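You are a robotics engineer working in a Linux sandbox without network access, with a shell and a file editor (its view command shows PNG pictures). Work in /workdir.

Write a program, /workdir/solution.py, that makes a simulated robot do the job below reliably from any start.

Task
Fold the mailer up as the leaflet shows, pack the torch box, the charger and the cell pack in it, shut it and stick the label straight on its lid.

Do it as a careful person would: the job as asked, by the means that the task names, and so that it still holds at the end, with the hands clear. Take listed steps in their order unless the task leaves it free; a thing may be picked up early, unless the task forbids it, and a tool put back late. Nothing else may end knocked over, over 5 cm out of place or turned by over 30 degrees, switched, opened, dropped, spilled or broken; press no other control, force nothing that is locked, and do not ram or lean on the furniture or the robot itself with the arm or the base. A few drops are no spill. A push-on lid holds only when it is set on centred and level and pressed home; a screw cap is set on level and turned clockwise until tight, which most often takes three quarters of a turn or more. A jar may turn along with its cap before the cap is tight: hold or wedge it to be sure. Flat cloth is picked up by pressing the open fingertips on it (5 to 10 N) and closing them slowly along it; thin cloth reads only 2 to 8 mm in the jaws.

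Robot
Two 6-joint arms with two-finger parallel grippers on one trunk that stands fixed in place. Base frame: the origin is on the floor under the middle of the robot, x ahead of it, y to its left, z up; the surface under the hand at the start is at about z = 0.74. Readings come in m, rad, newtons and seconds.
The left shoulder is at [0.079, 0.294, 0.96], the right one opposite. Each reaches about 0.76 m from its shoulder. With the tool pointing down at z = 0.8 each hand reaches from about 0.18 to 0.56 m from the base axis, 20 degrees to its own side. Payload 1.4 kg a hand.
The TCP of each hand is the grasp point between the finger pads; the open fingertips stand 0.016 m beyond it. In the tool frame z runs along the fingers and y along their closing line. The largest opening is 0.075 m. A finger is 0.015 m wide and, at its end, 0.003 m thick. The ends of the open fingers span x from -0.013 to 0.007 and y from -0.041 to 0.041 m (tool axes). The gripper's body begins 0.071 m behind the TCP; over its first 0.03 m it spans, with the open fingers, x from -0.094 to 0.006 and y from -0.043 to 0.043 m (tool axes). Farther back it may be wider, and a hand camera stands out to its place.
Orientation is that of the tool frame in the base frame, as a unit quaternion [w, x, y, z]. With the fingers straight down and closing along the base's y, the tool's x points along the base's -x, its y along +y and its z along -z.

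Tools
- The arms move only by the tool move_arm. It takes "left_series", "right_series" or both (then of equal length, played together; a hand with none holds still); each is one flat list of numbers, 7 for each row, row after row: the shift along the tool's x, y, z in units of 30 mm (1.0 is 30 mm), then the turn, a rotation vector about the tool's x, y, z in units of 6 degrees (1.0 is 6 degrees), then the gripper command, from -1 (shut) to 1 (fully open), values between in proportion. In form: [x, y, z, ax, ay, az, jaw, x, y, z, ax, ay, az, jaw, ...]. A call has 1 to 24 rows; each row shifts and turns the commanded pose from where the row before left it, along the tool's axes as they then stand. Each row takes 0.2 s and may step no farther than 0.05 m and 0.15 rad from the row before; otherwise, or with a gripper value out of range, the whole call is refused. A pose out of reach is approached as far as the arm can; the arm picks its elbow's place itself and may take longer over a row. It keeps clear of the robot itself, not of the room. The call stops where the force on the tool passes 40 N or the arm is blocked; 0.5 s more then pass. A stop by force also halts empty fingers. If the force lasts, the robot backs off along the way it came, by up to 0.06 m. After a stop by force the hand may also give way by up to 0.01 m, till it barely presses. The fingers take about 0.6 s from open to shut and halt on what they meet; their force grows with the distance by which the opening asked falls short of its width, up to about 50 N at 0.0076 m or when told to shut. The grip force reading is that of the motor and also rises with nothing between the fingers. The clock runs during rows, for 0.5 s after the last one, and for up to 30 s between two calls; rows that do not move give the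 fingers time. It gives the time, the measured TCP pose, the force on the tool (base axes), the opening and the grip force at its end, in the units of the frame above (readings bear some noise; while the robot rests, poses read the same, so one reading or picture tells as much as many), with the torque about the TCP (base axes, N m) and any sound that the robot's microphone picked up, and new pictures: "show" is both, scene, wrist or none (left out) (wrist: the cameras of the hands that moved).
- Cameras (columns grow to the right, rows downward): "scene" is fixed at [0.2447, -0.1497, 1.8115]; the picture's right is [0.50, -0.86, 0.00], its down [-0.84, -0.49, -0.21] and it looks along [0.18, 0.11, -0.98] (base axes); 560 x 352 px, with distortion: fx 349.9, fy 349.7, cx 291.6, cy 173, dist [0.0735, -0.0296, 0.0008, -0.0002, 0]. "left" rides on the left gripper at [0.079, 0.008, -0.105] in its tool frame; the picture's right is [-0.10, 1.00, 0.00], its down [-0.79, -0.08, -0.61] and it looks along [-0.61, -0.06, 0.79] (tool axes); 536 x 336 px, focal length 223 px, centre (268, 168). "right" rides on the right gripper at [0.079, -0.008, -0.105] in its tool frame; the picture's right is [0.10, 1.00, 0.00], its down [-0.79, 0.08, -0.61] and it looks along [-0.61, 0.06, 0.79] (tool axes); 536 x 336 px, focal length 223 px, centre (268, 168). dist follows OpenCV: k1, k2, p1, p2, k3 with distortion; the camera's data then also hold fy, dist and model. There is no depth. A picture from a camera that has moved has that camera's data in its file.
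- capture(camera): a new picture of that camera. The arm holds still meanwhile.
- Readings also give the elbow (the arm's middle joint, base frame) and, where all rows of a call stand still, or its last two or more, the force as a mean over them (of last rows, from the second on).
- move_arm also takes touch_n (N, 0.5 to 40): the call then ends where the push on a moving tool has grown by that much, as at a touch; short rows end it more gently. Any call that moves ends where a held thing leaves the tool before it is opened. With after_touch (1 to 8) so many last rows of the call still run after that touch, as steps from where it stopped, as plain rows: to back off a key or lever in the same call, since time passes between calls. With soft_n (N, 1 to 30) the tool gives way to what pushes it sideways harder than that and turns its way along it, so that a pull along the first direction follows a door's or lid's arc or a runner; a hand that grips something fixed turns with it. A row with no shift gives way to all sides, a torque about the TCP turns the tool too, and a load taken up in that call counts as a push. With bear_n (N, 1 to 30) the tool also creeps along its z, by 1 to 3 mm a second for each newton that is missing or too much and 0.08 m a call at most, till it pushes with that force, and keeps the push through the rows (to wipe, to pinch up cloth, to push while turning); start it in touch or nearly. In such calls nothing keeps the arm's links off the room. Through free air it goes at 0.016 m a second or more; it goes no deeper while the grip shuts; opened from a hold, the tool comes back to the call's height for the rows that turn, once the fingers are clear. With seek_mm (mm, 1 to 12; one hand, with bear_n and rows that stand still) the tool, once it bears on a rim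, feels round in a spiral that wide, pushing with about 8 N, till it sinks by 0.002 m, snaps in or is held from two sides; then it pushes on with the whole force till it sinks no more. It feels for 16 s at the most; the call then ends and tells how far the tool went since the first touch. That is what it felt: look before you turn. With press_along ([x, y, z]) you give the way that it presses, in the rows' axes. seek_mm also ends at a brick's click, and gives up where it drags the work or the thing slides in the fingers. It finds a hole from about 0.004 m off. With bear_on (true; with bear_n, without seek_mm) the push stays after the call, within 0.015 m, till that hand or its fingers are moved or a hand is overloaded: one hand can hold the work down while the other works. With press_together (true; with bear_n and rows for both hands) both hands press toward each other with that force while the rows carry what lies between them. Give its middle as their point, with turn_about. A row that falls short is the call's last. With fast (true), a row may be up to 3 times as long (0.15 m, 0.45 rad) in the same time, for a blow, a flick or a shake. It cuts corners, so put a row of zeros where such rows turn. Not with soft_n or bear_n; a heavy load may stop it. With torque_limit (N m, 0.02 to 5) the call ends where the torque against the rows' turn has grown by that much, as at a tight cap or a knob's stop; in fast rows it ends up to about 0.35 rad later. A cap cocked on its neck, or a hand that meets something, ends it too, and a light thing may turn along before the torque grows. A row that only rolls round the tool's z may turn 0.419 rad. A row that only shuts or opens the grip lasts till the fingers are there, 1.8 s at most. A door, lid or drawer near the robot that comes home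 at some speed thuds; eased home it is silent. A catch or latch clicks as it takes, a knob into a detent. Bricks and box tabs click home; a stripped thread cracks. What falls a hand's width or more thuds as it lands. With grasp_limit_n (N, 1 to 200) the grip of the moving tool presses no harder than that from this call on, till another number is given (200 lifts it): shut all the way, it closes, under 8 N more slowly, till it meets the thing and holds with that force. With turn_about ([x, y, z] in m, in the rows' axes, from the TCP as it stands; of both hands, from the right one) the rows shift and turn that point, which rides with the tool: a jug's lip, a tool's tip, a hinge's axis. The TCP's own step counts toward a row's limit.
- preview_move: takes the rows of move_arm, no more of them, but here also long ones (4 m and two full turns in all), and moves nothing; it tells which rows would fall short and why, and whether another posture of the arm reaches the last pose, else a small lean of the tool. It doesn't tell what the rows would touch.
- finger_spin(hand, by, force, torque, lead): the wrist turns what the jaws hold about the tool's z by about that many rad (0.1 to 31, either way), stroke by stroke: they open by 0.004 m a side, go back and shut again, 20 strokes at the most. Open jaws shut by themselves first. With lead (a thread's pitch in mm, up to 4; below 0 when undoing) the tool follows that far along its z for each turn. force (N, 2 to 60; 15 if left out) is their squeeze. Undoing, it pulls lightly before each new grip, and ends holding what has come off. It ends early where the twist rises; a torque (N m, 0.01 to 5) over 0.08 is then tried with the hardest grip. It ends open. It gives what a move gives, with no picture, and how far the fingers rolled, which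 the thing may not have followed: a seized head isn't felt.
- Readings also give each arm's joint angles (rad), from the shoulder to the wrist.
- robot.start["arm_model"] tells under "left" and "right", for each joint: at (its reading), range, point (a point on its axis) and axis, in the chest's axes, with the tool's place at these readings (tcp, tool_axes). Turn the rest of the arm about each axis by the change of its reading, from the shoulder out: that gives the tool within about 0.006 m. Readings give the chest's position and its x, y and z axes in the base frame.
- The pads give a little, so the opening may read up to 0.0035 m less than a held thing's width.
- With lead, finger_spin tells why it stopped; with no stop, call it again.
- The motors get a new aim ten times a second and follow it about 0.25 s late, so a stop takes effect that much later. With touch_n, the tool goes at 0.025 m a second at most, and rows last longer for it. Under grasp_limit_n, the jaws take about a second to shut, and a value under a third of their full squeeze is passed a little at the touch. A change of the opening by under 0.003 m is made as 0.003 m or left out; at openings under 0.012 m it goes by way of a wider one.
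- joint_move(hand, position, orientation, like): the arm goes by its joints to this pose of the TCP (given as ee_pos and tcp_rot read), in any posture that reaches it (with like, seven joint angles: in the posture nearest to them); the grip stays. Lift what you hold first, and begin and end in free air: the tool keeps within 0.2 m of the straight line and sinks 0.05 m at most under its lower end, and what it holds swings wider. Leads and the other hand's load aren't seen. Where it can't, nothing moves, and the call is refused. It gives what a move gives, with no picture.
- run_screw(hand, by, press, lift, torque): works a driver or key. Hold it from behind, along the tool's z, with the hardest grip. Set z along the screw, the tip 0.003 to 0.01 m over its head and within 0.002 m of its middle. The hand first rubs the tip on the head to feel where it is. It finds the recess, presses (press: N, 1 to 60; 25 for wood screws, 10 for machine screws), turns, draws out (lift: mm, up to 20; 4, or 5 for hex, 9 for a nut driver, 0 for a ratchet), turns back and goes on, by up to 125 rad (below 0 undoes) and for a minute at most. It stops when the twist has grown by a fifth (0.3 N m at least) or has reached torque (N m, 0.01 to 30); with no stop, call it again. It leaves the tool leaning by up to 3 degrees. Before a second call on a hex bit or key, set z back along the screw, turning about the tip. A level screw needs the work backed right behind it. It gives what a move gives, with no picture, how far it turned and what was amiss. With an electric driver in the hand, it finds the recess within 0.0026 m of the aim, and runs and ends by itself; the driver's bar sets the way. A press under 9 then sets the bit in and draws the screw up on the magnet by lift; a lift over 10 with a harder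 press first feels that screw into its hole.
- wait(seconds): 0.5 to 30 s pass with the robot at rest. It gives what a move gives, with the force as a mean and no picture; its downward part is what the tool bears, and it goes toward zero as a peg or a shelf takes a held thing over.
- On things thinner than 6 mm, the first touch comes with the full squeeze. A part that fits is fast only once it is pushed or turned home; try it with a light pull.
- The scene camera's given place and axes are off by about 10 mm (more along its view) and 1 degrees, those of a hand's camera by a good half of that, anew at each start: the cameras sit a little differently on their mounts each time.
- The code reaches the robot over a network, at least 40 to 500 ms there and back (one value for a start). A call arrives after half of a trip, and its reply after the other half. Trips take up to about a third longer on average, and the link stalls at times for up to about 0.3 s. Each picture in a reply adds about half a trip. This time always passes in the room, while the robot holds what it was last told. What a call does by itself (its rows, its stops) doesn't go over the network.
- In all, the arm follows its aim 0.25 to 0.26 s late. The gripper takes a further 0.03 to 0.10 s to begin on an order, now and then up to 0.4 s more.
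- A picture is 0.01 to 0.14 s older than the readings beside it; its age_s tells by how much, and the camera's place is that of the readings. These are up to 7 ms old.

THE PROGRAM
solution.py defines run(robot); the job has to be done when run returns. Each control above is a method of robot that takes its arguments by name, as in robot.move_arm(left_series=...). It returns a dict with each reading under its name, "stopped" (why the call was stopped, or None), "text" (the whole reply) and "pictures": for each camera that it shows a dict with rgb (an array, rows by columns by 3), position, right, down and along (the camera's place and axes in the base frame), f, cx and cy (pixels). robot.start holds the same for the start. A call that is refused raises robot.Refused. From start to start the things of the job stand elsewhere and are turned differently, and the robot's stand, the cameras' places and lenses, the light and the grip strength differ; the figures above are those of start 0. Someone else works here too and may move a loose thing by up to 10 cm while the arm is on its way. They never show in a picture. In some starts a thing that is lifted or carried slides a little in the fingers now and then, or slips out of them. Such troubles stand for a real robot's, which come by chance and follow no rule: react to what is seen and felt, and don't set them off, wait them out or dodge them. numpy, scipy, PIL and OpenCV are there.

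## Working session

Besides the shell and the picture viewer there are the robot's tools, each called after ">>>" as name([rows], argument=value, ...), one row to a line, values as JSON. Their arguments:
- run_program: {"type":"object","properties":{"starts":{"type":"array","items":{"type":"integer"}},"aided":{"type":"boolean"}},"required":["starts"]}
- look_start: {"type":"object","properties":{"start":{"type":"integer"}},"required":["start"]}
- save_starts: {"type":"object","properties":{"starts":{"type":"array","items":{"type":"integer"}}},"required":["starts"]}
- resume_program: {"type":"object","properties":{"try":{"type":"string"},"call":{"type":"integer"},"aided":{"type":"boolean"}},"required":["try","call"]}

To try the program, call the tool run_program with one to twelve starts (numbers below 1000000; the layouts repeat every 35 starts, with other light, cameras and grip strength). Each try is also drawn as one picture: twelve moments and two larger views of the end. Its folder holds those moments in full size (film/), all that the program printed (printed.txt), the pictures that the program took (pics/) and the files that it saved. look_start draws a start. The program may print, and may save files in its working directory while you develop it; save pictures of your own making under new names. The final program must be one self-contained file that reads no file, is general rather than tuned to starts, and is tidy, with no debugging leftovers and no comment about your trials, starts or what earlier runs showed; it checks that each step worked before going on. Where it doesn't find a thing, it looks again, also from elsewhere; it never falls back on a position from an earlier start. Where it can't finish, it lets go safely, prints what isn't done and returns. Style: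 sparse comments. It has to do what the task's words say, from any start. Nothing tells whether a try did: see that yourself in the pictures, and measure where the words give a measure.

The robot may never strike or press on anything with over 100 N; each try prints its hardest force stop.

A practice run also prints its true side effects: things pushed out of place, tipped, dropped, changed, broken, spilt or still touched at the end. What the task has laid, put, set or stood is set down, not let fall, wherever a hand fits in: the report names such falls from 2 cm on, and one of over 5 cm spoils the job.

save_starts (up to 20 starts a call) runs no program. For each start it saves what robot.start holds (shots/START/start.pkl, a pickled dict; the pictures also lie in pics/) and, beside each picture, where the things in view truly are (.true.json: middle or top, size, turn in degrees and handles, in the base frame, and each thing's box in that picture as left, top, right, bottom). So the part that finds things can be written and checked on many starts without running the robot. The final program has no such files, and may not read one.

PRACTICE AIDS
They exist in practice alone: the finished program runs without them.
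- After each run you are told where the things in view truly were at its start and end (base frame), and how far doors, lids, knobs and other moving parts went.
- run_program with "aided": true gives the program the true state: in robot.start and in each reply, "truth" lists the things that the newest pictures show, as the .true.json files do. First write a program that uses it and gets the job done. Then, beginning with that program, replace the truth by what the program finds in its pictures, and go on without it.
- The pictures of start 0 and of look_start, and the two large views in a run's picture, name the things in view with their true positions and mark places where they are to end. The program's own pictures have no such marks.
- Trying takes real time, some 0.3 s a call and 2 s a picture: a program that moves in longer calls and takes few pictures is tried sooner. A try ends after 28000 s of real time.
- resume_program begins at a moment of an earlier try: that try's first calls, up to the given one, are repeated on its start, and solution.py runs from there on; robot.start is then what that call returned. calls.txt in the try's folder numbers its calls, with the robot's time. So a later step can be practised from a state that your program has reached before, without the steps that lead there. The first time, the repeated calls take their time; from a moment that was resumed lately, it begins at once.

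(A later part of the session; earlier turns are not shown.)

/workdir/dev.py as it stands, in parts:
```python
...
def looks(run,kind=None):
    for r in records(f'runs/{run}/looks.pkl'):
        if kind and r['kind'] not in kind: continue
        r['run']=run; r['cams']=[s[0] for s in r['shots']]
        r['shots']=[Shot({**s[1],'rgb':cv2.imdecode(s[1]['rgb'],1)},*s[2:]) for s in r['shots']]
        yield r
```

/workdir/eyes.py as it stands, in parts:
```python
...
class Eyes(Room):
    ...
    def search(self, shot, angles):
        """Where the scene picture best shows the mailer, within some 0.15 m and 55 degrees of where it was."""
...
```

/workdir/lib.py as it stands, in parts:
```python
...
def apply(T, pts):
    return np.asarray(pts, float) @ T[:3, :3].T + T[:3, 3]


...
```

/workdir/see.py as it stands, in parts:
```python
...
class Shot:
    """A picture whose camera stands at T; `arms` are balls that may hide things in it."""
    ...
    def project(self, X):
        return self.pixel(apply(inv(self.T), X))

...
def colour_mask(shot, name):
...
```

```bash
cd /workdir; sed -n 365,392p runs/114_start32/log.txt | cut -c1-230; echo; sed -n 55,110p runs/114_start34/log.txt | cut -c1-230
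```

```text
== shut #708 t=1114 real=3459 cpu=106
#708 DRILL nudge | = 
   look #715 q0.76 Li+5 Lt-11 Ri+6 Rt-8 wR-4
   look #726 q0.82 Lt-11 Ri+6 Rt-9
#726 nudged (413 84 -87) (367 102 -95) (370 101 -93) {'left': (90, 15, -32), 'right': (90, 15, -32)} | Lt=87 Lo=90 Ri=91 Rt=88 Ro=90 F=89 B=91 lid=91 tuck=88 wL=94 
#726 found feeder (576 -181 -58) off 2 3 0 | = 
   look #726 q0.81 Lt-11 Ri+6 Rt-9
#726 site labelling (410 10 -92) 0.0001449 0.0743 0 0.02843 | = 
   look #731 q0.76 Li+5 Lt-11 Ri+6 Rt-9 wR-4
   look #742 q0.92 Lt-11 Ri+6 Rt-9 wR-4
#742 nudged (369 101 -93) (410 10 -92) (410 9 -92) {'left': (110, 0, -32), 'right': (90, 15, -32)} | Lt=87 Lo=90 Ri=91 Rt=88 Ro=90 F=89 B=91 lid=91 wL=94 wR=94 
#742 label (-1, -20) 35 88 0.02849 | = 
#745 hover feeder (575 -178 -58) off -1 3 0 | = 
#748 under [-30.1 -19.7 2.24] [-30 -21.1 1.11] label in tool [24.4 -7.65 39.7] on box (284 125 29) tilt 0 z [0.814, 0.816] feeder [0.586, -0.156, 0.777] | = 
   ! #750 stopped in row 8 (right hand): the force on the tool passed its limit at 40 N (the readings are from after the stop); the commanded pose is now the measured one
#751 gripped 0.0001 label in tool [33.8 -23.6 28.2] on box (284 135 29) tilt 0 z [0.814, 0.848] feeder [0.586, -0.155, 0.777] | = 
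#752 peel 0.014 0.0118 [-1.7 -0.3 -0.3] label in tool [28.3 -23.7 34.6] on box (274 148 31) tilt 15 z [0.815, 0.858] feeder [0.586, -0.155, 0.777] | = 
#753 peel 0.02 0.01924 [-0.1 0.4 0] label in tool [26.8 -23.1 37.9] on box (268 157 31) tilt 20 z [0.815, 0.864] feeder [0.586, -0.155, 0.777] | = 
   look #762 q0.74 Li+5 Lt-11 Ri+6 Rt-10
#762 seen 0.5211 (-6 5 6) label in tool [13.5 10.6 57.3] on box (74 -7 -6) tilt 40 z [0.818, 0.887] feeder [0.586, -0.155, 0.777] | Li=92 Lt=87 Lo=90 Ri=91 Rt=88 F=89 B=91 lid=91 tuck=88 wL=94 
#764 label in tool [13.9 -9.59 57.9] on box (80 -7 -7) tilt 5 z [0.804, 0.822] feeder [0.586, -0.155, 0.777] | = 
   ! #769 right hand : row 14 (row 14: the arm would meet the other arm; short by 0.005 m and 0.0 rad)
   ! #770 right hand : row 1 (row 1: the arm would meet the other arm; short by 0.005 m and 0.0 rad)
   ! #771 right hand : row 1 (row 1: the arm would meet the other arm; short by 0.006 m and 0.0 rad)
#772 ROUTE r 0.01283 tip -23 -62 123 F -2 -1 1 w14.2 | = 
#774 label in tool [-99.5 366 138] on box (80 -7 -6) tilt 2 z [0.802, 0.806] feeder [0.586, -0.155, 0.777] | = 
   look #786 q0.90 Lt-11 Ri+6 Rt-10 wR-4
#786 seen 0.8844 (3 3 -1) label in tool [-98.4 366 140] on box (80 -7 -6) tilt 2 z [0.802, 0.806] feeder [0.586, -0.155, 0.777] | Lt=87 Lo=90 Ri=91 Rt=88 Ro=90 F=89 B=91 lid=91 tuck=88 wL=94 wR=94 

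#165 caged [-1.98 1.72 -1.55] [5.25 -6.45 0.548] | = (394 77 -84)
#166 lag 1 2 [1.06 0.819 0.201] [1.83 -1.27 -2] [2.33 -7.27 -0.384] [-1.93 0.0268 -2] | = (394 77 -84)
#167 lag 2 2 [2.55 1.31 0.2] [1.96 -1.17 -2] [9.38 -6.61 -2.12] [-1.65 -0.845 -2] | = (390 82 -86)
#168 lag 2 2 [0.668 1.5 0.211] [2.26 -1.02 -2] [5.11 0.34 0.217] [-0.524 -1.64 -3] | = (389 82 -86)
   look #172 q0.90 dM -1 -0 0.1
#172 slid (375 80 -89) (382 83 -86) | = (388 81 -86)
   look #178 q0.88 dM -2 -1 0.0
#181 pin r tip 23 23 -2 F 1 0 19 w0.0 | = (389 82 -86)
   look #188 q0.87 dM -1 -0 0.1
#188 ear l -1.268 tip -141 81 47 F -0 5 -1 w70.2 | eLB=20 (389 82 -86)
#193 grip l 1.293 tip -110 93 14 F -3 6 -0 w4.9 | eLB=43 (389 82 -86)
#196 swung | B=20 eLB=24 (389 82 -86)
#198 flat l tip -138 78 6 F -0 0 1 w0.0 | B=16 (389 82 -86)
   look #203 q0.90 dM -2 -1 -0.0
#203 raised | B=16 eLB=9 (389 82 -86)
   look #210 q0.79 dM -1 -1 0.2
#213 pin r tip 52 -44 -1 F -0 0 20 w0.0 | = (391 83 -86)
#214 in l tip -91 199 2 F -3 6 -4 w0.0 | B=20 eLB=9 wL=2 (394 80 -91)
   ! #215 stopped in row 14 (right hand): the force on the tool passed its limit at 40 N (the readings are from after the stop); the commanded pose is now the measured one
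#216 135 l tip -70 101 107 F -0 -0 -0 w0.0 | B=40 eLB=9 wL=12 (308 24 -65)
   look #221 q0.88 lead 88/5 dM -0 1 0.1 wL-4
#221 back | B=37 eLB=9 wL=12 (308 24 -65)
   look #228 q0.86 dM 0 -0 0.2 wL-5
   ! #230 right hand : row 5 (row 5: the arm would meet the robot's body; short by 0.004 m and 0.0 rad)
   ! #231 right hand : row 1 (row 1: the arm would meet the robot's body; short by 0.004 m and 0.0 rad)
   ! #232 right hand : row 1 (row 1: the arm would meet the robot's body; short by 0.004 m and 0.0 rad)
   ! #233 right hand : row 1 (row 1: the arm would meet the robot's body; short by 0.009 m and 0.035 rad)
#233 pin r tip 47 -18 4 F 1 -1 3 w0.0 | B=36 eLB=9 wL=12 (311 26 -65)
#234 in l tip -78 198 27 F -2 1 2 w0.0 | B=36 eLB=9 wL=13 (313 19 -68)
   ! #235 left hand : row 20 (row 20: the arm can't take that pose from this posture; short by 0.011 m and 0.017 rad)
   ! #236 left hand : row 1 (row 1: the arm can't take that pose from this posture; short by 0.01 m and 0.017 rad)
#236 135 l tip -61 -7 87 F 0 1 1 w0.0 | B=77 lid=3 eLB=9 wL=13 (273 -25 -36)
   look #241 q0.79 lead 80/5 dM 0 -1 0.1 eLB-5 wL-5
#241 back | B=37 eLB=9 wL=12 (278 -30 -39)
   ! #242 left hand : row 11 (row 11: the arm would meet the robot's body; short by 0.009 m and 0.017 rad)
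   ! #243 left hand : row 1 (row 1: the arm would meet the robot's body; short by 0.009 m and 0.017 rad)
#243 ROUTE l 0.005891 tip -167 209 168 F -1 4 -0 w0.0 | = (278 -30 -39)
   ! #244 left hand : row 1 (row 1: the arm would meet the robot's body; short by 0.011 m and 0.017 rad)
   ! #245 left hand : row 1 (row 1: the arm would meet the robot's body; short by 0.01 m and 0.017 rad)
#245 ROUTE l 0.005895 tip -167 209 168 F 0 0 0 w0.0 | = (278 -30 -39)
   ! #246 left hand : row 1 (row 1: the arm would meet the robot's body; short by 0.01 m and 0.017 rad)
   ! #247 left hand : row 1 (row 1: the arm would meet the robot's body; short by 0.01 m and 0.017 rad)
Traceback (most recent call last):
  File "solution.py", line 1551, in fold_back
    self.travel_both((raised(self.behind_lid(first, out=110), 0.04), 0), (self.at(R, -50, v, 50, turn), 0))
    ~~~~~~~~~~~~~~~~^^^^^^^^^^^^^^^^^^^^^^^^^^^^^^^^^^^^^^^^^^^^^^^^^^^^^^^^^^^^^^^^^^^^^^^^^^^^^^^^^^^^^^^
  File "solution.py", line 748, in travel_both
    self.travel(L, *left)
    ~~~~~~~~~~~^^^^^^^^^^
  File "solution.py", line 763, in travel
    raise Stuck(f'the {hand} arm cannot get through')
<run_path>.Stuck: the left arm cannot get through
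```

```bash
cd /workdir; python - <<'P'
import glob,re,numpy as np
rows=[]
for f in sorted(glob.glob('runs/1[01]*/log.txt')):
    t=open(f).read(); last=None; seen=False
    for l in t.splitlines():
        m=re.search(r'found feeder \((.*?)\) off (\S+) (\S+) (\S+)',l)
        if m: last=(m.group(1),*map(float,m.groups()[1:]))
        m=re.search(r'hover feeder \(.*?\) off (\S+) (\S+) (\S+)',l)
        if m and last and not seen: hov=tuple(map(float,m.groups()))
        m=re.search(r'label (\(.*?\)) (\d+) (\d+)',l)
        if m and not seen: style=m.group(1)+m.group(2)
        m=re.search(r'under \[(.*?)\] \[(.*?)\] label in tool \[(.*?)\]',l)
        if m and not seen and last:
            seen=True; print(f[5:-8],last,hov,style,'|',m.group(1),'|',m.group(3)); rows.append((*last[1:],*hov))
a=np.array(rows); print(a.mean(0).round(1),a.std(0).round(1), ((a[:,:3]+a[:,3:])/2).std(0).round(1))
P
```

```text
103_start11 ('386 -278 -54', 3.0, 3.0, 0.0) (1.0, 2.0, 1.0) (1, 10)35 | 29.4 -24.8 1.4 | 36.6 11.6 29.5
103_start12 ('604 -402 -68', 1.0, -3.0, -2.0) (-1.0, 0.0, 0.0) (-1, 10)25 | -36.2 -20.7 4.08 | 42.8 -6.83 30.1
103_start21 ('578 -368 -64', -1.0, -1.0, -2.0) (-1.0, -0.0, -1.0) (1, 20)35 | 29.5 -23.3 3.22 | 36.3 10.7 26.3
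103_start8 ('340 -383 -86', -1.0, 2.0, -1.0) (1.0, -1.0, 1.0) (-1, -10)45 | -47.7 -29.7 46.5 | 39.8 5.67 78.7
104_start1 ('488 -365 -78', -1.0, 4.0, 0.0) (-3.0, 4.0, 2.0) (-1, 0)45 | -31 -20 -0.194 | 36.1 -11 26.7
104_start8 ('340 -385 -85', 1.0, 0.0, -1.0) (-1.0, -0.0, 0.0) (1, -10)72 | 32.6 -6.32 -5.94 | 35.1 8.21 18
108_start10 ('561 -255 -60', -3.0, -1.0, 2.0) (0.0, 4.0, -0.0) (-1, -10)35 | -30 -24.2 1.37 | 29.4 -10.4 38.1
111_start0 ('532 -332 -65', 0.0, 2.0, 0.0) (1.0, 3.0, 0.0) (-1, -20)35 | -29.3 -24.3 -0.386 | 24.1 -12.2 41.4
111_start10 ('560 -256 -59', -3.0, -3.0, 3.0) (1.0, 4.0, 0.0) (-1, -10)35 | -30 -21.6 1.45 | 29.2 -9.19 36.4
111_start13 ('635 -346 -105', -4.0, 3.0, 1.0) (-6.0, 3.0, 2.0) (-1, 30)35 | -30.5 -19.8 3.98 | 41.7 -5.88 11.9
111_start15 ('465 -337 -119', 0.0, -1.0, -2.0) (14.0, 6.0, -9.0) (-1, 10)35 | -28.7 -47.1 21 | 29.7 -3.53 56.5
111_start2 ('477 -206 -118', -1.0, 1.0, -1.0) (8.0, 6.0, -8.0) (-1, 10)35 | -27.9 -20.4 2.25 | 28.7 -5.47 23.9
111_start21 ('578 -368 -63', -0.0, -1.0, -1.0) (2.0, 1.0, -0.0) (1, 0)35 | 29.8 -22.3 1.59 | 34.8 10.6 34.2
111_start30 ('614 -92 -101', 1.0, 1.0, -2.0) (-10.0, 2.0, 4.0) (-1, 30)35 | -29.5 -20.9 0.203 | 43.4 -10.4 10.5
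111_start31 ('381 -212 -55', 1.0, -2.0, -1.0) (-1.0, -1.0, -0.0) (-1, 0)72 | -29.3 -6.39 -10.6 | 33.4 -10.7 8.32
111_start9 ('505 -179 -111', 2.0, 0.0, -1.0) (11.0, 4.0, -9.0) (-1, 10)35 | -26.9 -22.3 1.75 | 25.7 -8.09 27
112_start1 ('490 -368 -78', 1.0, 5.0, -0.0) (0.0, 6.0, -1.0) (-1, 0)45 | -31.6 -19.3 -3.87 | 33.4 -13.2 23.5
112_start12 ('604 -402 -67', 1.0, -1.0, -1.0) (1.0, 3.0, -0.0) (-1, -20)35 | -29.3 -23.1 -1.03 | 23.8 -14.6 43.8
112_start19 ('620 -265 -64', 2.0, 3.0, 0.0) (-1.0, 5.0, 1.0) (-1, -20)35 | -30.4 -19.7 6.67 | 24.3 -3.78 42.1
112_start27 ('659 -118 -70', -1.0, 2.0, -0.0) (-16.0, -10.0, 11.0) (-1, 10)35 | -29.2 -20.5 2.28 | 35.5 -8.93 27.4
112_start29 ('450 -257 -91', 2.0, -2.0, -0.0) (-1.0, 0.0, -0.0) (-1, 0)35 | -30.9 -20.2 1.58 | 31.9 -11.8 35.4
112_start3 ('509 -195 -67', 1.0, 0.0, -1.0) (-1.0, 0.0, -1.0) (-1, 10)35 | -30 -19.9 0.653 | 35.3 -10.6 26.9
112_start4 ('518 -220 -78', -1.0, 1.0, 0.0) (-1.0, 1.0, 0.0) (-1, 10)35 | -32 -22.1 1.28 | 38.3 -10.5 27.6
112_start5 ('565 -220 -92', 1.0, -4.0, -1.0) (1.0, -4.0, -0.0) (-1, 10)35 | -31.3 -22.2 1.87 | 36.9 -13.6 33.2
112_start6 ('557 -378 -57', -1.0, 1.0, 1.0) (-1.0, -0.0, 0.0) (-1, -20)35 | -29 -20 2.18 | 24.7 -8.96 41.6
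112_start7 ('661 -402 -97', 2.0, 5.0, -0.0) (0.0, 6.0, 1.0) (-1, 10)35 | -30.9 -19.9 3.16 | 34.4 -5.78 24.7
114_start14 ('493 -318 -78', -4.0, 6.0, 2.0) (-1.0, 6.0, 2.0) (-1, 0)45 | -30.4 -20.5 -2.81 | 36.7 -12.4 24.3
114_start16 ('520 -332 -93', -3.0, 5.0, 1.0) (-2.0, 3.0, 0.0) (-1, -10)35 | -31.1 -21.2 0.985 | 33.5 -8.53 35.6
114_start18 ('667 -258 -92', -15.0, -3.0, -0.0) (-13.0, 6.0, 6.0) (-1, 20)35 | -32.6 -21.7 2.68 | 54.9 -12 20.9
114_start20 ('638 -300 -77', -1.0, 2.0, 0.0) (0.0, 3.0, -0.0) (-1, -10)35 | -28.2 -19.6 2.74 | 28.7 -7.48 36.6
114_start22 ('612 -206 -88', -13.0, -3.0, 0.0) (-4.0, 6.0, 2.0) (-1, 20)35 | -31.3 -21.6 4.1 | 51.7 -10.8 22.5
114_start23 ('590 -310 -121', -2.0, -0.0, -0.0) (-5.0, 2.0, -0.0) (-1, 30)35 | -29.2 -22.3 1.57 | 40.1 -11.8 17.2
114_start24 ('565 -421 -83', 2.0, -3.0, -1.0) (4.0, 1.0, -0.0) (-1, -10)35 | -29.7 -19.5 3.19 | 27.1 -9.84 40.5
114_start26 ('494 -314 -102', -5.0, 1.0, -1.0) (1.0, -3.0, -0.0) (-1, 0)35 | -30.5 -20.2 0.779 | 39.3 -10.4 32.3
114_start28 ('495 -222 -75', -0.0, 0.0, -1.0) (0.0, 1.0, -1.0) (-1, -10)35 | -30.6 -19.9 0.624 | 30.8 -10.7 37.8
114_start32 ('576 -181 -58', 2.0, 3.0, 0.0) (-1.0, 3.0, 0.0) (-1, -20)35 | -30.1 -19.7 2.24 | 24.4 -7.65 39.7
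114_start33 ('630 -213 -68', -0.0, -2.0, -0.0) (-1.0, 2.0, -0.0) (-1, -10)35 | -28 -20.3 2.41 | 27.7 -10.6 40.2
[-1.   0.5 -0.3 -0.7  2.   0.1] [3.7 2.6 1.1 5.2 3.3 3.4] [3.8 2.3 1.9]
```

```bash
cd /workdir; cat see.py | sed -n 1,120p
```

```text
SLOTS = [np.array(box(87.5, 93, 19, 45)) * [a, b] / 1000 for a in (-1, 1) for b in (-1, 1)]


def rim(spacing=0.007):
    """Points along the panels' edges: place, way out, panel, and whether they border a slot."""
    out = []
    loops = [(k, PANELS[name][3][:, :2], 1) for k, name in enumerate(NAMES)] + [(0, slot, -1) for slot in SLOTS]
    for k, loop, sign in loops:
        for a, b in zip(loop, np.roll(loop, -1, 0)):
            n, normal = int(norm(b - a) / spacing), unit([b[1] - a[1], a[0] - b[0], 0])
            normal *= sign * np.sign(normal[:2] @ (a - loop.mean(0)))
            out += [[*(a + (b - a) * (i + 0.5) / n), 0.0015, *normal, k, sign < 0] for i in range(n)]
    out = np.array(out)
    return out[:, :3], out[:, 3:6], out[:, 6].astype(int), out[:, 7] > 0


def lineage(name):
    return [name] + lineage(PANELS[name][0]) if name else []


RIM, RIM_OUT, RIM_PANEL, RIM_SLOT = rim()
CARRIES = np.array([[hinge in lineage(name) for hinge in NAMES] for name in NAMES])
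WINDING = np.sign(np.cross(CORNERS, np.roll(CORNERS, -1, 1))[..., 2].sum(1))
HINGE_POINTS, HINGE_AXES = (np.array([panel[k] for panel in PANELS.values()]) for k in (1, 2))


def turned(F, v):
    return np.einsum('nij,nj->ni', F[:, :3, :3], v)


def strike(G, rays, which=slice(None)):
    """The depth at which each ray meets each panel; G holds the panels' frames as the camera sees them."""
    G = G[which]
    V = CORNERS[which] @ G[:, :3, :3].transpose(0, 2, 1) + G[:, None, :3, 3]
    height = (V[:, 0] * G[:, :3, 2]).sum(1)
    sides = np.cross(V, np.roll(V, -1, 1)) * (np.sign(height) * WINDING[which])[:, None, None]
    inside = (np.float32(sides.reshape(-1, 3)) @ rays.T).reshape(len(G), 8, -1).min(1) >= 0
    return np.where(inside, np.float32(height[:, None]) / (np.float32(G[:, :3, 2]) @ rays.T + 1e-9), np.inf)


def colour_cast(picture):
    """log(red / blue) of grey things."""
    rgb = cv2.GaussianBlur(np.float32(picture['rgb']) + 1, (0, 0), 1.5)
    hue = np.log(rgb[..., 0] / rgb[..., 2])[rgb.mean(2) > 70]
    low = np.percentile(hue, 15)
    return np.median(hue[(hue > low - 0.1) & (hue < low + 0.17)])


def pose_of(picture):
    U, _, V = np.linalg.svd(np.c_[picture['right'], picture['down'], picture['along']])
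    return frame(picture['position'], U @ V)


class Shot:
    """A picture whose camera stands at T; `arms` are balls that may hide things in it."""

    def __init__(self, picture, T, cast, arms=()):
        self.T, self.rgb, self.cast, self.far = T, np.float32(picture['rgb']) + 1, cast, T[2, 3] > 1.4
        self.f, self.centre = vec(picture['f'], picture.get('fy', picture['f'])), vec(picture['cx'], picture['cy']) - 0.5
        self.dist = vec(*picture.get('dist', [0] * 5))
        self.soft = cv2.GaussianBlur(self.rgb, (0, 0), 0.8)
        self.light = self.rgb.mean(2)
        self.tan = self.rgb[..., 0] - self.rgb[..., 2] * np.float32(np.exp(cast))
        self.hue = np.log(self.soft[..., 0] / self.soft[..., 2]) - np.float32(cast)
        self.card = np.float32((self.hue > 0.22) & (self.hue < 0.8) & (self.light > 20))
        self.arms = np.zeros(self.light.shape, np.uint8)
        for ball in arms:
            c = apply(inv(T), ball[:3])
            if c[2] > 2.2 * ball[3] and norm(c[:2]) < 1.6 * c[2]:
                cv2.circle(self.arms, tuple(int(v) for v in self.pixel(c)), int(self.f[0] * (ball[3] + 0.003) / c[2]) + 1, 1, -1)
        dark = np.uint8(self.soft.mean(2) < 0.55 * np.percentile(self.light, 60)) * (self.card == 0)
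        self.hidden = np.float32(cv2.morphologyEx(dark, cv2.MORPH_OPEN, np.ones((5, 5))) | self.arms) * (1 - self.card)
        self.votes = 2 * self.card - 1 + self.hidden

    def pixel(self, c):
        x = c[..., :2] / np.maximum(c[..., 2:], 0.005)
        k1, k2, p1, p2, _ = self.dist
        r, a, b = np.minimum((x * x).sum(-1, keepdims=True), 2), x[..., :1], x[..., 1:]
        skew = np.concatenate([2 * p1 * a * b + p2 * (r + 2 * a * a), p1 * (r + 2 * b * b) + 2 * p2 * a * b], -1)
        return (x * (1 + k1 * r + k2 * r * r) + skew) * self.f + self.centre

    def project(self, X):
        return self.pixel(apply(inv(self.T), X))

    def rays(self, px):
        K = vec([self.f[0], 0, self.centre[0]], [0, self.f[1], self.centre[1]], [0, 0, 1])
        x = cv2.undistortPoints(np.reshape(px, (-1, 1, 2)).astype(float), K, self.dist)[:, 0]
        return np.float32(np.c_[x, np.ones(len(x))])

    def ground(self, px, z):
        """Where pixels meet the level z."""
        d = self.rays(px) @ self.T[:3, :3].T
        return self.T[:3, 3] + d * ((z - self.T[2, 3]) / np.minimum(d[:, 2:], -0.02))

    def sample(self, image, px, outside=np.nan):
        px = np.float32(px).reshape(len(px), -1, 2)
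        return cv2.remap(np.float32(image), px, None, cv2.INTER_LINEAR, borderValue=outside)

    def grid(self, points):
        """Rays round some points: whether each shows card (1), something else (-1) or an arm (0), and how bright."""
        size = np.array(self.light.shape[::-1])
        px = np.clip(self.project(points.reshape(-1, 3)), 0, size - 1)
        low, high = px.min(0), px.max(0)
        low, high = np.maximum(low - 0.3 * (high - low) - 10, 0), np.minimum(high + 0.3 * (high - low) + 10, size - 1)
        step = max(2, int(np.sqrt(np.prod(high - low) / 4500)))
        px = np.mgrid[int(low[0]):int(high[0]):step, int(low[1]):int(high[1]):step].reshape(2, -1)
        vote = cv2.blur(self.votes, (step, step))[px[1], px[0]]
        keep = (np.abs(vote) > 0.05) | (np.arange(len(vote)) == 0)
        return self.rays(px.T[keep]), vote[keep], np.log(cv2.blur(self.light, (step, step))[px[1], px[0]][keep])

    def edges(self, G):
        """The rim points in view: panel, place, pixel, normal in the picture, and whether no card lies behind."""
        P = G[RIM_PANEL]
        X, out, up = turned(P, RIM) + P[:, :3, 3], turned(P, RIM_OUT), P[:, :3, 2]
        facing = -(up * X).sum(1) / norm(X, axis=1)
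        X = X + up * (0.0015 * np.sign(facing) * np.where((out * X).sum(1) < 0, 0.5, 1))[:, None]
        px, size = self.pixel(X), np.array(self.light.shape[::-1])
        i = np.flatnonzero((np.abs(facing) > 0.12) & (X[:, 2] > 0.03) & (px > 4).all(1) & (px < size - 5).all(1))
```

```bash
cd /workdir; cat see.py | sed -n 225,305p; cat px.py; cat rec.py | head -40
```

```text
            self.tally += np.bincount(kind[shot.sample(shot.hidden, px + 4 * normal)[:, 0] < 0.1], minlength=4)
        prior = np.diag(np.maximum(self.doubt, 1e-6) ** -2.)
        self.H, step = 0 * prior, np.zeros(len(self.x))
        if rows:
            J, offset, trust = np.vstack(rows), np.concatenate(offsets), np.concatenate(trusts)
            for width in np.geomspace(span / 2, max(0.5, span / 5), 6):
                weight = 0.25 * trust / (1 + ((offset - J @ step) / width) ** 2) ** 2 / width ** 2
                self.H = J.T @ (J * weight[:, None])
                step = np.linalg.solve(self.H + prior, J.T @ (weight * offset) - prior @ self.x)
        self.x += step

    def solve(self):
        coarse = np.r_[0.003, 0.003, 0.02, [0.08] * len(NAMES), ([0.1] * 3 + [0.03] * 3) * len(self.shots)]
        for scale in (1, 0.5, 0.25):
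            for k in np.flatnonzero(self.doubt * scale > coarse / 2):
                self.scan(k, scale)
        for span in (12, 8, 5, 3, 3):
            self.refine(span)
        self.found, self.quality = self.tally[3], self.tally[3] / (self.tally[2:].sum() + 1)
        return self


def slab(width, length, *heights):
    return [(a * width / 2000, b * length / 2000, z / 1000) for a in (-1, 1) for b in (-1, 1) for z in heights]


SHAPE = {'torch box': vec(*slab(40, 72, 0, 26)), 'cell pack': vec(*slab(36, 52, 0, 24)),
         'charger': vec(*slab(32, 80, 9), *slab(26, 78, 22)), 'label': vec(*slab(95, 95, 0))}
WAYS = np.c_[np.cos(np.arange(24) * np.pi / 12), np.sin(np.arange(24) * np.pi / 12)]


def colour_mask(shot, name):
    if name == 'torch box':
        return (shot.hue < -0.25) & (shot.light > 25)
    if name == 'cell pack':
        blue = np.where((shot.hue > 0.45) & (shot.light > 25), shot.soft[..., 2] * np.exp(shot.cast / 2) / shot.soft[..., 1], 1)
        _, labels = cv2.connectedComponents(np.uint8(blue < (0.57 if shot.far else 0.68)))
        return np.isin(labels, labels[blue < 0.55]) & (labels > 0)
    light = np.where(shot.hidden > 0, np.median(shot.light[shot.hidden == 0]), shot.light)
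    small = np.uint8(np.minimum(cv2.resize(light, None, fx=0.25, fy=0.25, interpolation=cv2.INTER_AREA), 255))
    ground = cv2.resize(cv2.medianBlur(small, 21 if shot.far else 45), light.shape[::-1])
    return (shot.light > (1.17 if name == 'charger' else 1.23) * ground) & (np.abs(shot.hue) < 0.2) & (shot.arms == 0)


def patches(mask, reach):
    """The pixels of each group of marks; single specks are left out."""
    _, labels, stats, _ = cv2.connectedComponentsWithStats(np.uint8(mask))
    mask = mask & (stats[labels, cv2.CC_STAT_AREA] > 3)
    _, labels, stats, _ = cv2.connectedComponentsWithStats(cv2.dilate(np.uint8(mask), np.ones((reach, reach))))
    return [np.argwhere((labels == k) & mask)[:, ::-1] for k in np.flatnonzero(stats[:, cv2.CC_STAT_AREA] > 50)[1:]]


def sightings(shot, name, level, far_end):
    """Each patch that may be the thing, standing at `level`: its misfit (m) and place, best first."""
    shape, found, (rows, columns) = SHAPE[name], [], shot.light.shape
    top = shape[shape[:, 2] == shape[:, 2].max()]
    ahead = shot.ground(np.mgrid[1:rows:2, 1:columns:2][::-1].reshape(2, -1).T, level)[:, 0]
    beyond = cv2.resize(np.uint8(ahead > far_end).reshape(rows // 2, -1), (columns, rows)) * (name in ('charger', 'label'))
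    for patch in patches(colour_mask(shot, name) & (beyond == 0), 2 if shot.far or name == 'label' else 5):
        px = np.float32(cv2.convexHull(np.int32(patch))[:, 0])
        (x, y), sides, _ = cv2.minAreaRect(np.float32(shot.ground(px, level + shape[:, 2].mean())[:, :2]))
        if not (0.6 < max(sides) / np.ptp(shape[:, 1]) < 2.2 and min(sides) > 0.5 * np.ptp(shape[:, 0]) and 0.15 < x < far_end and abs(y) < 0.66):
            continue
        extent = px @ WAYS.T
        ends = px[extent.argmax(0)]
        clear = shot.sample(shot.arms | beyond, ends + 3 * WAYS, 1)[:, 0] < 0.5
        if clear.sum() < 13:
            continue

        def misfit(p):
            off, lit = ((shot.project(apply(flat(*p[:3], level), s)) @ WAYS.T).max(0) + p[3] - extent.max(0) for s in (shape, top))
            if name == 'charger':
                off = 0.15 * off + 0.85 * np.clip(0, lit, off)
            return np.r_[np.where(clear, off, np.minimum(off, 0)), 1.5 * (p[3] + 0.4)]
        best = min((least_squares(misfit, [x, y, yaw, 0], x_scale=[0.001, 0.001, 0.03, 1], loss='soft_l1', max_nfev=15)
                    for yaw in (0, 1, 2)), key=lambda o: o.cost)
        P = flat(*best.x[:3], level)
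        found.append((np.sqrt(np.mean(best.fun ** 2)) * apply(inv(shot.T), P[:3, 3])[2] / shot.f[0], P))
    return sorted(found, key=lambda f: f[0])
# px.py RUN scale cols CALL:cam ... -> v/a.png from looks.pkl
import sys,pickle,cv2,numpy as np
run,s,c=sys.argv[1],float(sys.argv[2]),int(sys.argv[3]); R={}
def load(run):
    if run not in R:
        R[run]=[]; f=open(f'runs/{run}/looks.pkl','rb')
        try:
            while True: R[run].append(pickle.load(f))
        except EOFError: pass
    return R[run]
ims=[]
for a in sys.argv[4:]:
    if a[0]=='@': run=a[1:]; continue
    n,cam=a.split(':'); r=min((r for r in load(run) if any(x[0][0]==cam[0] for x in r['shots'])),key=lambda r:abs(r['call']-int(n)))
    sh=[x for x in r['shots'] if x[0][0]==cam[0]][0]; im=cv2.imdecode(sh[1]['rgb'],1)[...,::-1]
    if cam[0]!='s': im=im[::-1,::-1]
    im=cv2.resize(np.ascontiguousarray(im),None,fx=s,fy=s,interpolation=cv2.INTER_CUBIC if s>1 else cv2.INTER_AREA)
    cv2.putText(im,'%s %d %s'%(run,r['call'],sh[0]),(3,14),0,.5,(0,0,255),1); ims.append(im)
H=max(i.shape[0] for i in ims);W=max(i.shape[1] for i in ims)
ims=[cv2.copyMakeBorder(i,0,H-i.shape[0],0,W-i.shape[1],0) for i in ims]
while len(ims)%c: ims.append(ims[0]*0)
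cv2.imwrite('v/a.png',np.vstack([np.hstack(ims[i:i+c]) for i in range(0,len(ims),c)]))


import pickle, time as _time
class Recorder:
    """Development only: keeps every reply that has a picture."""
    def __init__(s, robot):
        s.r, s.n, s.Refused, s.start, s.tag = robot, 0, robot.Refused, robot.start, ''
        s.f = open('replies.pkl', 'wb')
        s.keep(robot.start)
    def keep(s, reply):
        r = {k: v for k, v in reply.items() if k != 'pictures'}
        r['pictures'] = {c: {**p, 'rgb': cv2.imencode('.png', np.asarray(p['rgb']))[1]} for c, p in reply.get('pictures', {}).items()}
        r['call'], r['tag'] = s.n, s.tag
        pickle.dump(r, s.f); s.f.flush()
        return reply
    def __getattr__(s, name):
        def call(**k):
            s.n += 1
            return s.keep(getattr(s.r, name)(**k))
        return call
```

```bash
cd /workdir; cat > fe.py <<'P'
import sys,pickle,cv2,numpy as np
exec(open('lib.py').read()); exec(open('card.py').read()); exec(open('see.py').read())
def load(run):
    out=[]; f=open(f'runs/{run}/looks.pkl','rb')
    try:
        while True: out.append(pickle.load(f))
    except EOFError: return out
ims=[]
for run in sys.argv[1:]:
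    rs=load(run); r=[r for r in rs if r['kind']=='hover' and r['name']=='feeder'][0]
    prev=[q for q in rs if q['call']<r['call'] and q['kind']=='look'][-1]
    c,p,*a=[s for s in prev['shots'] if s[0]=='scene'][0]
    p={**p,'rgb':cv2.imdecode(p['rgb'],1)}
    sh=Shot(p,*a); P=prev['things']['feeder']
    px=sh.project(apply(P,[0,-0.02,0.075])).astype(int)
    m=colour_mask(sh,'label')
    crop=lambda im: cv2.resize(np.ascontiguousarray(im[max(0,px[1]-35):px[1]+35,px[0]-35:px[0]+35]),(350,350),interpolation=cv2.INTER_NEAREST)
    im=p['rgb'][...,::-1].copy(); im2=im.copy(); im2[m]=(0,0,255)
    ims.append(np.vstack([crop(im),crop(im2)]))
cv2.imwrite('v/a.png',np.hstack(ims))
P
python fe.py 114_start18 114_start22 114_start33 112_start7
```

```text
(no output)
```

View /workdir/v/a.png

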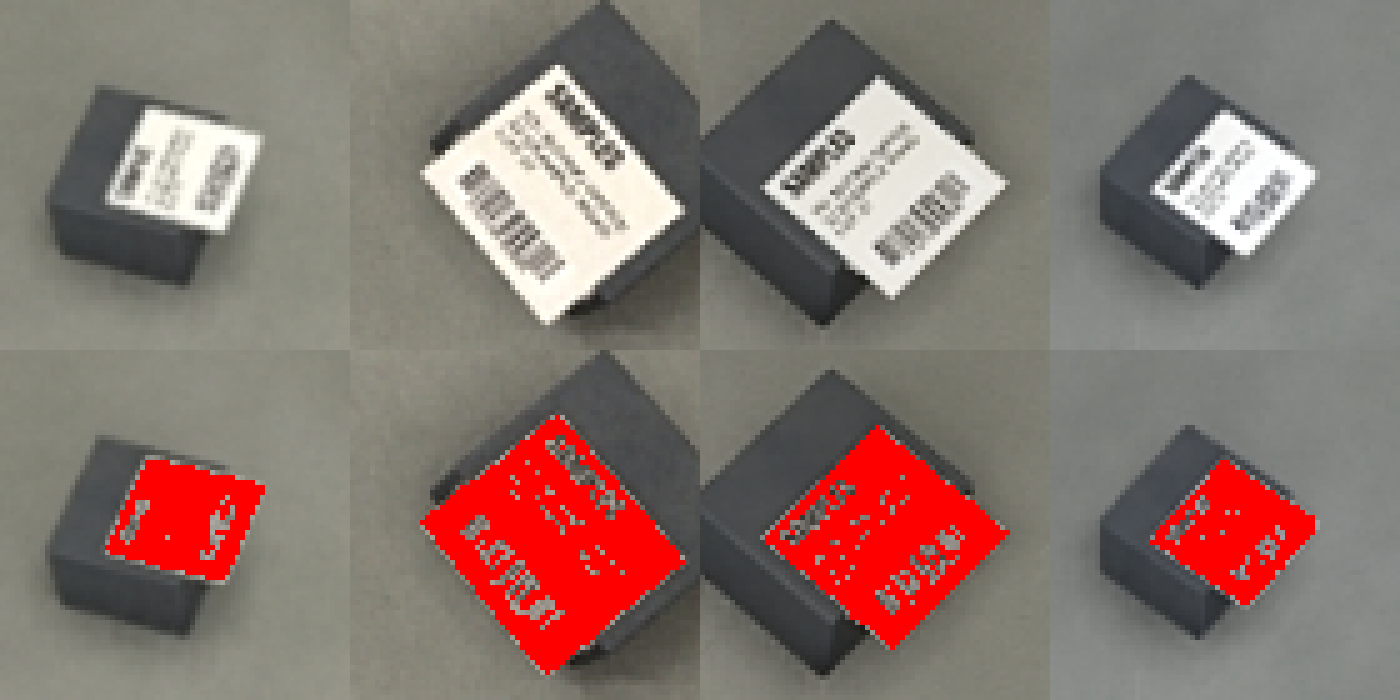

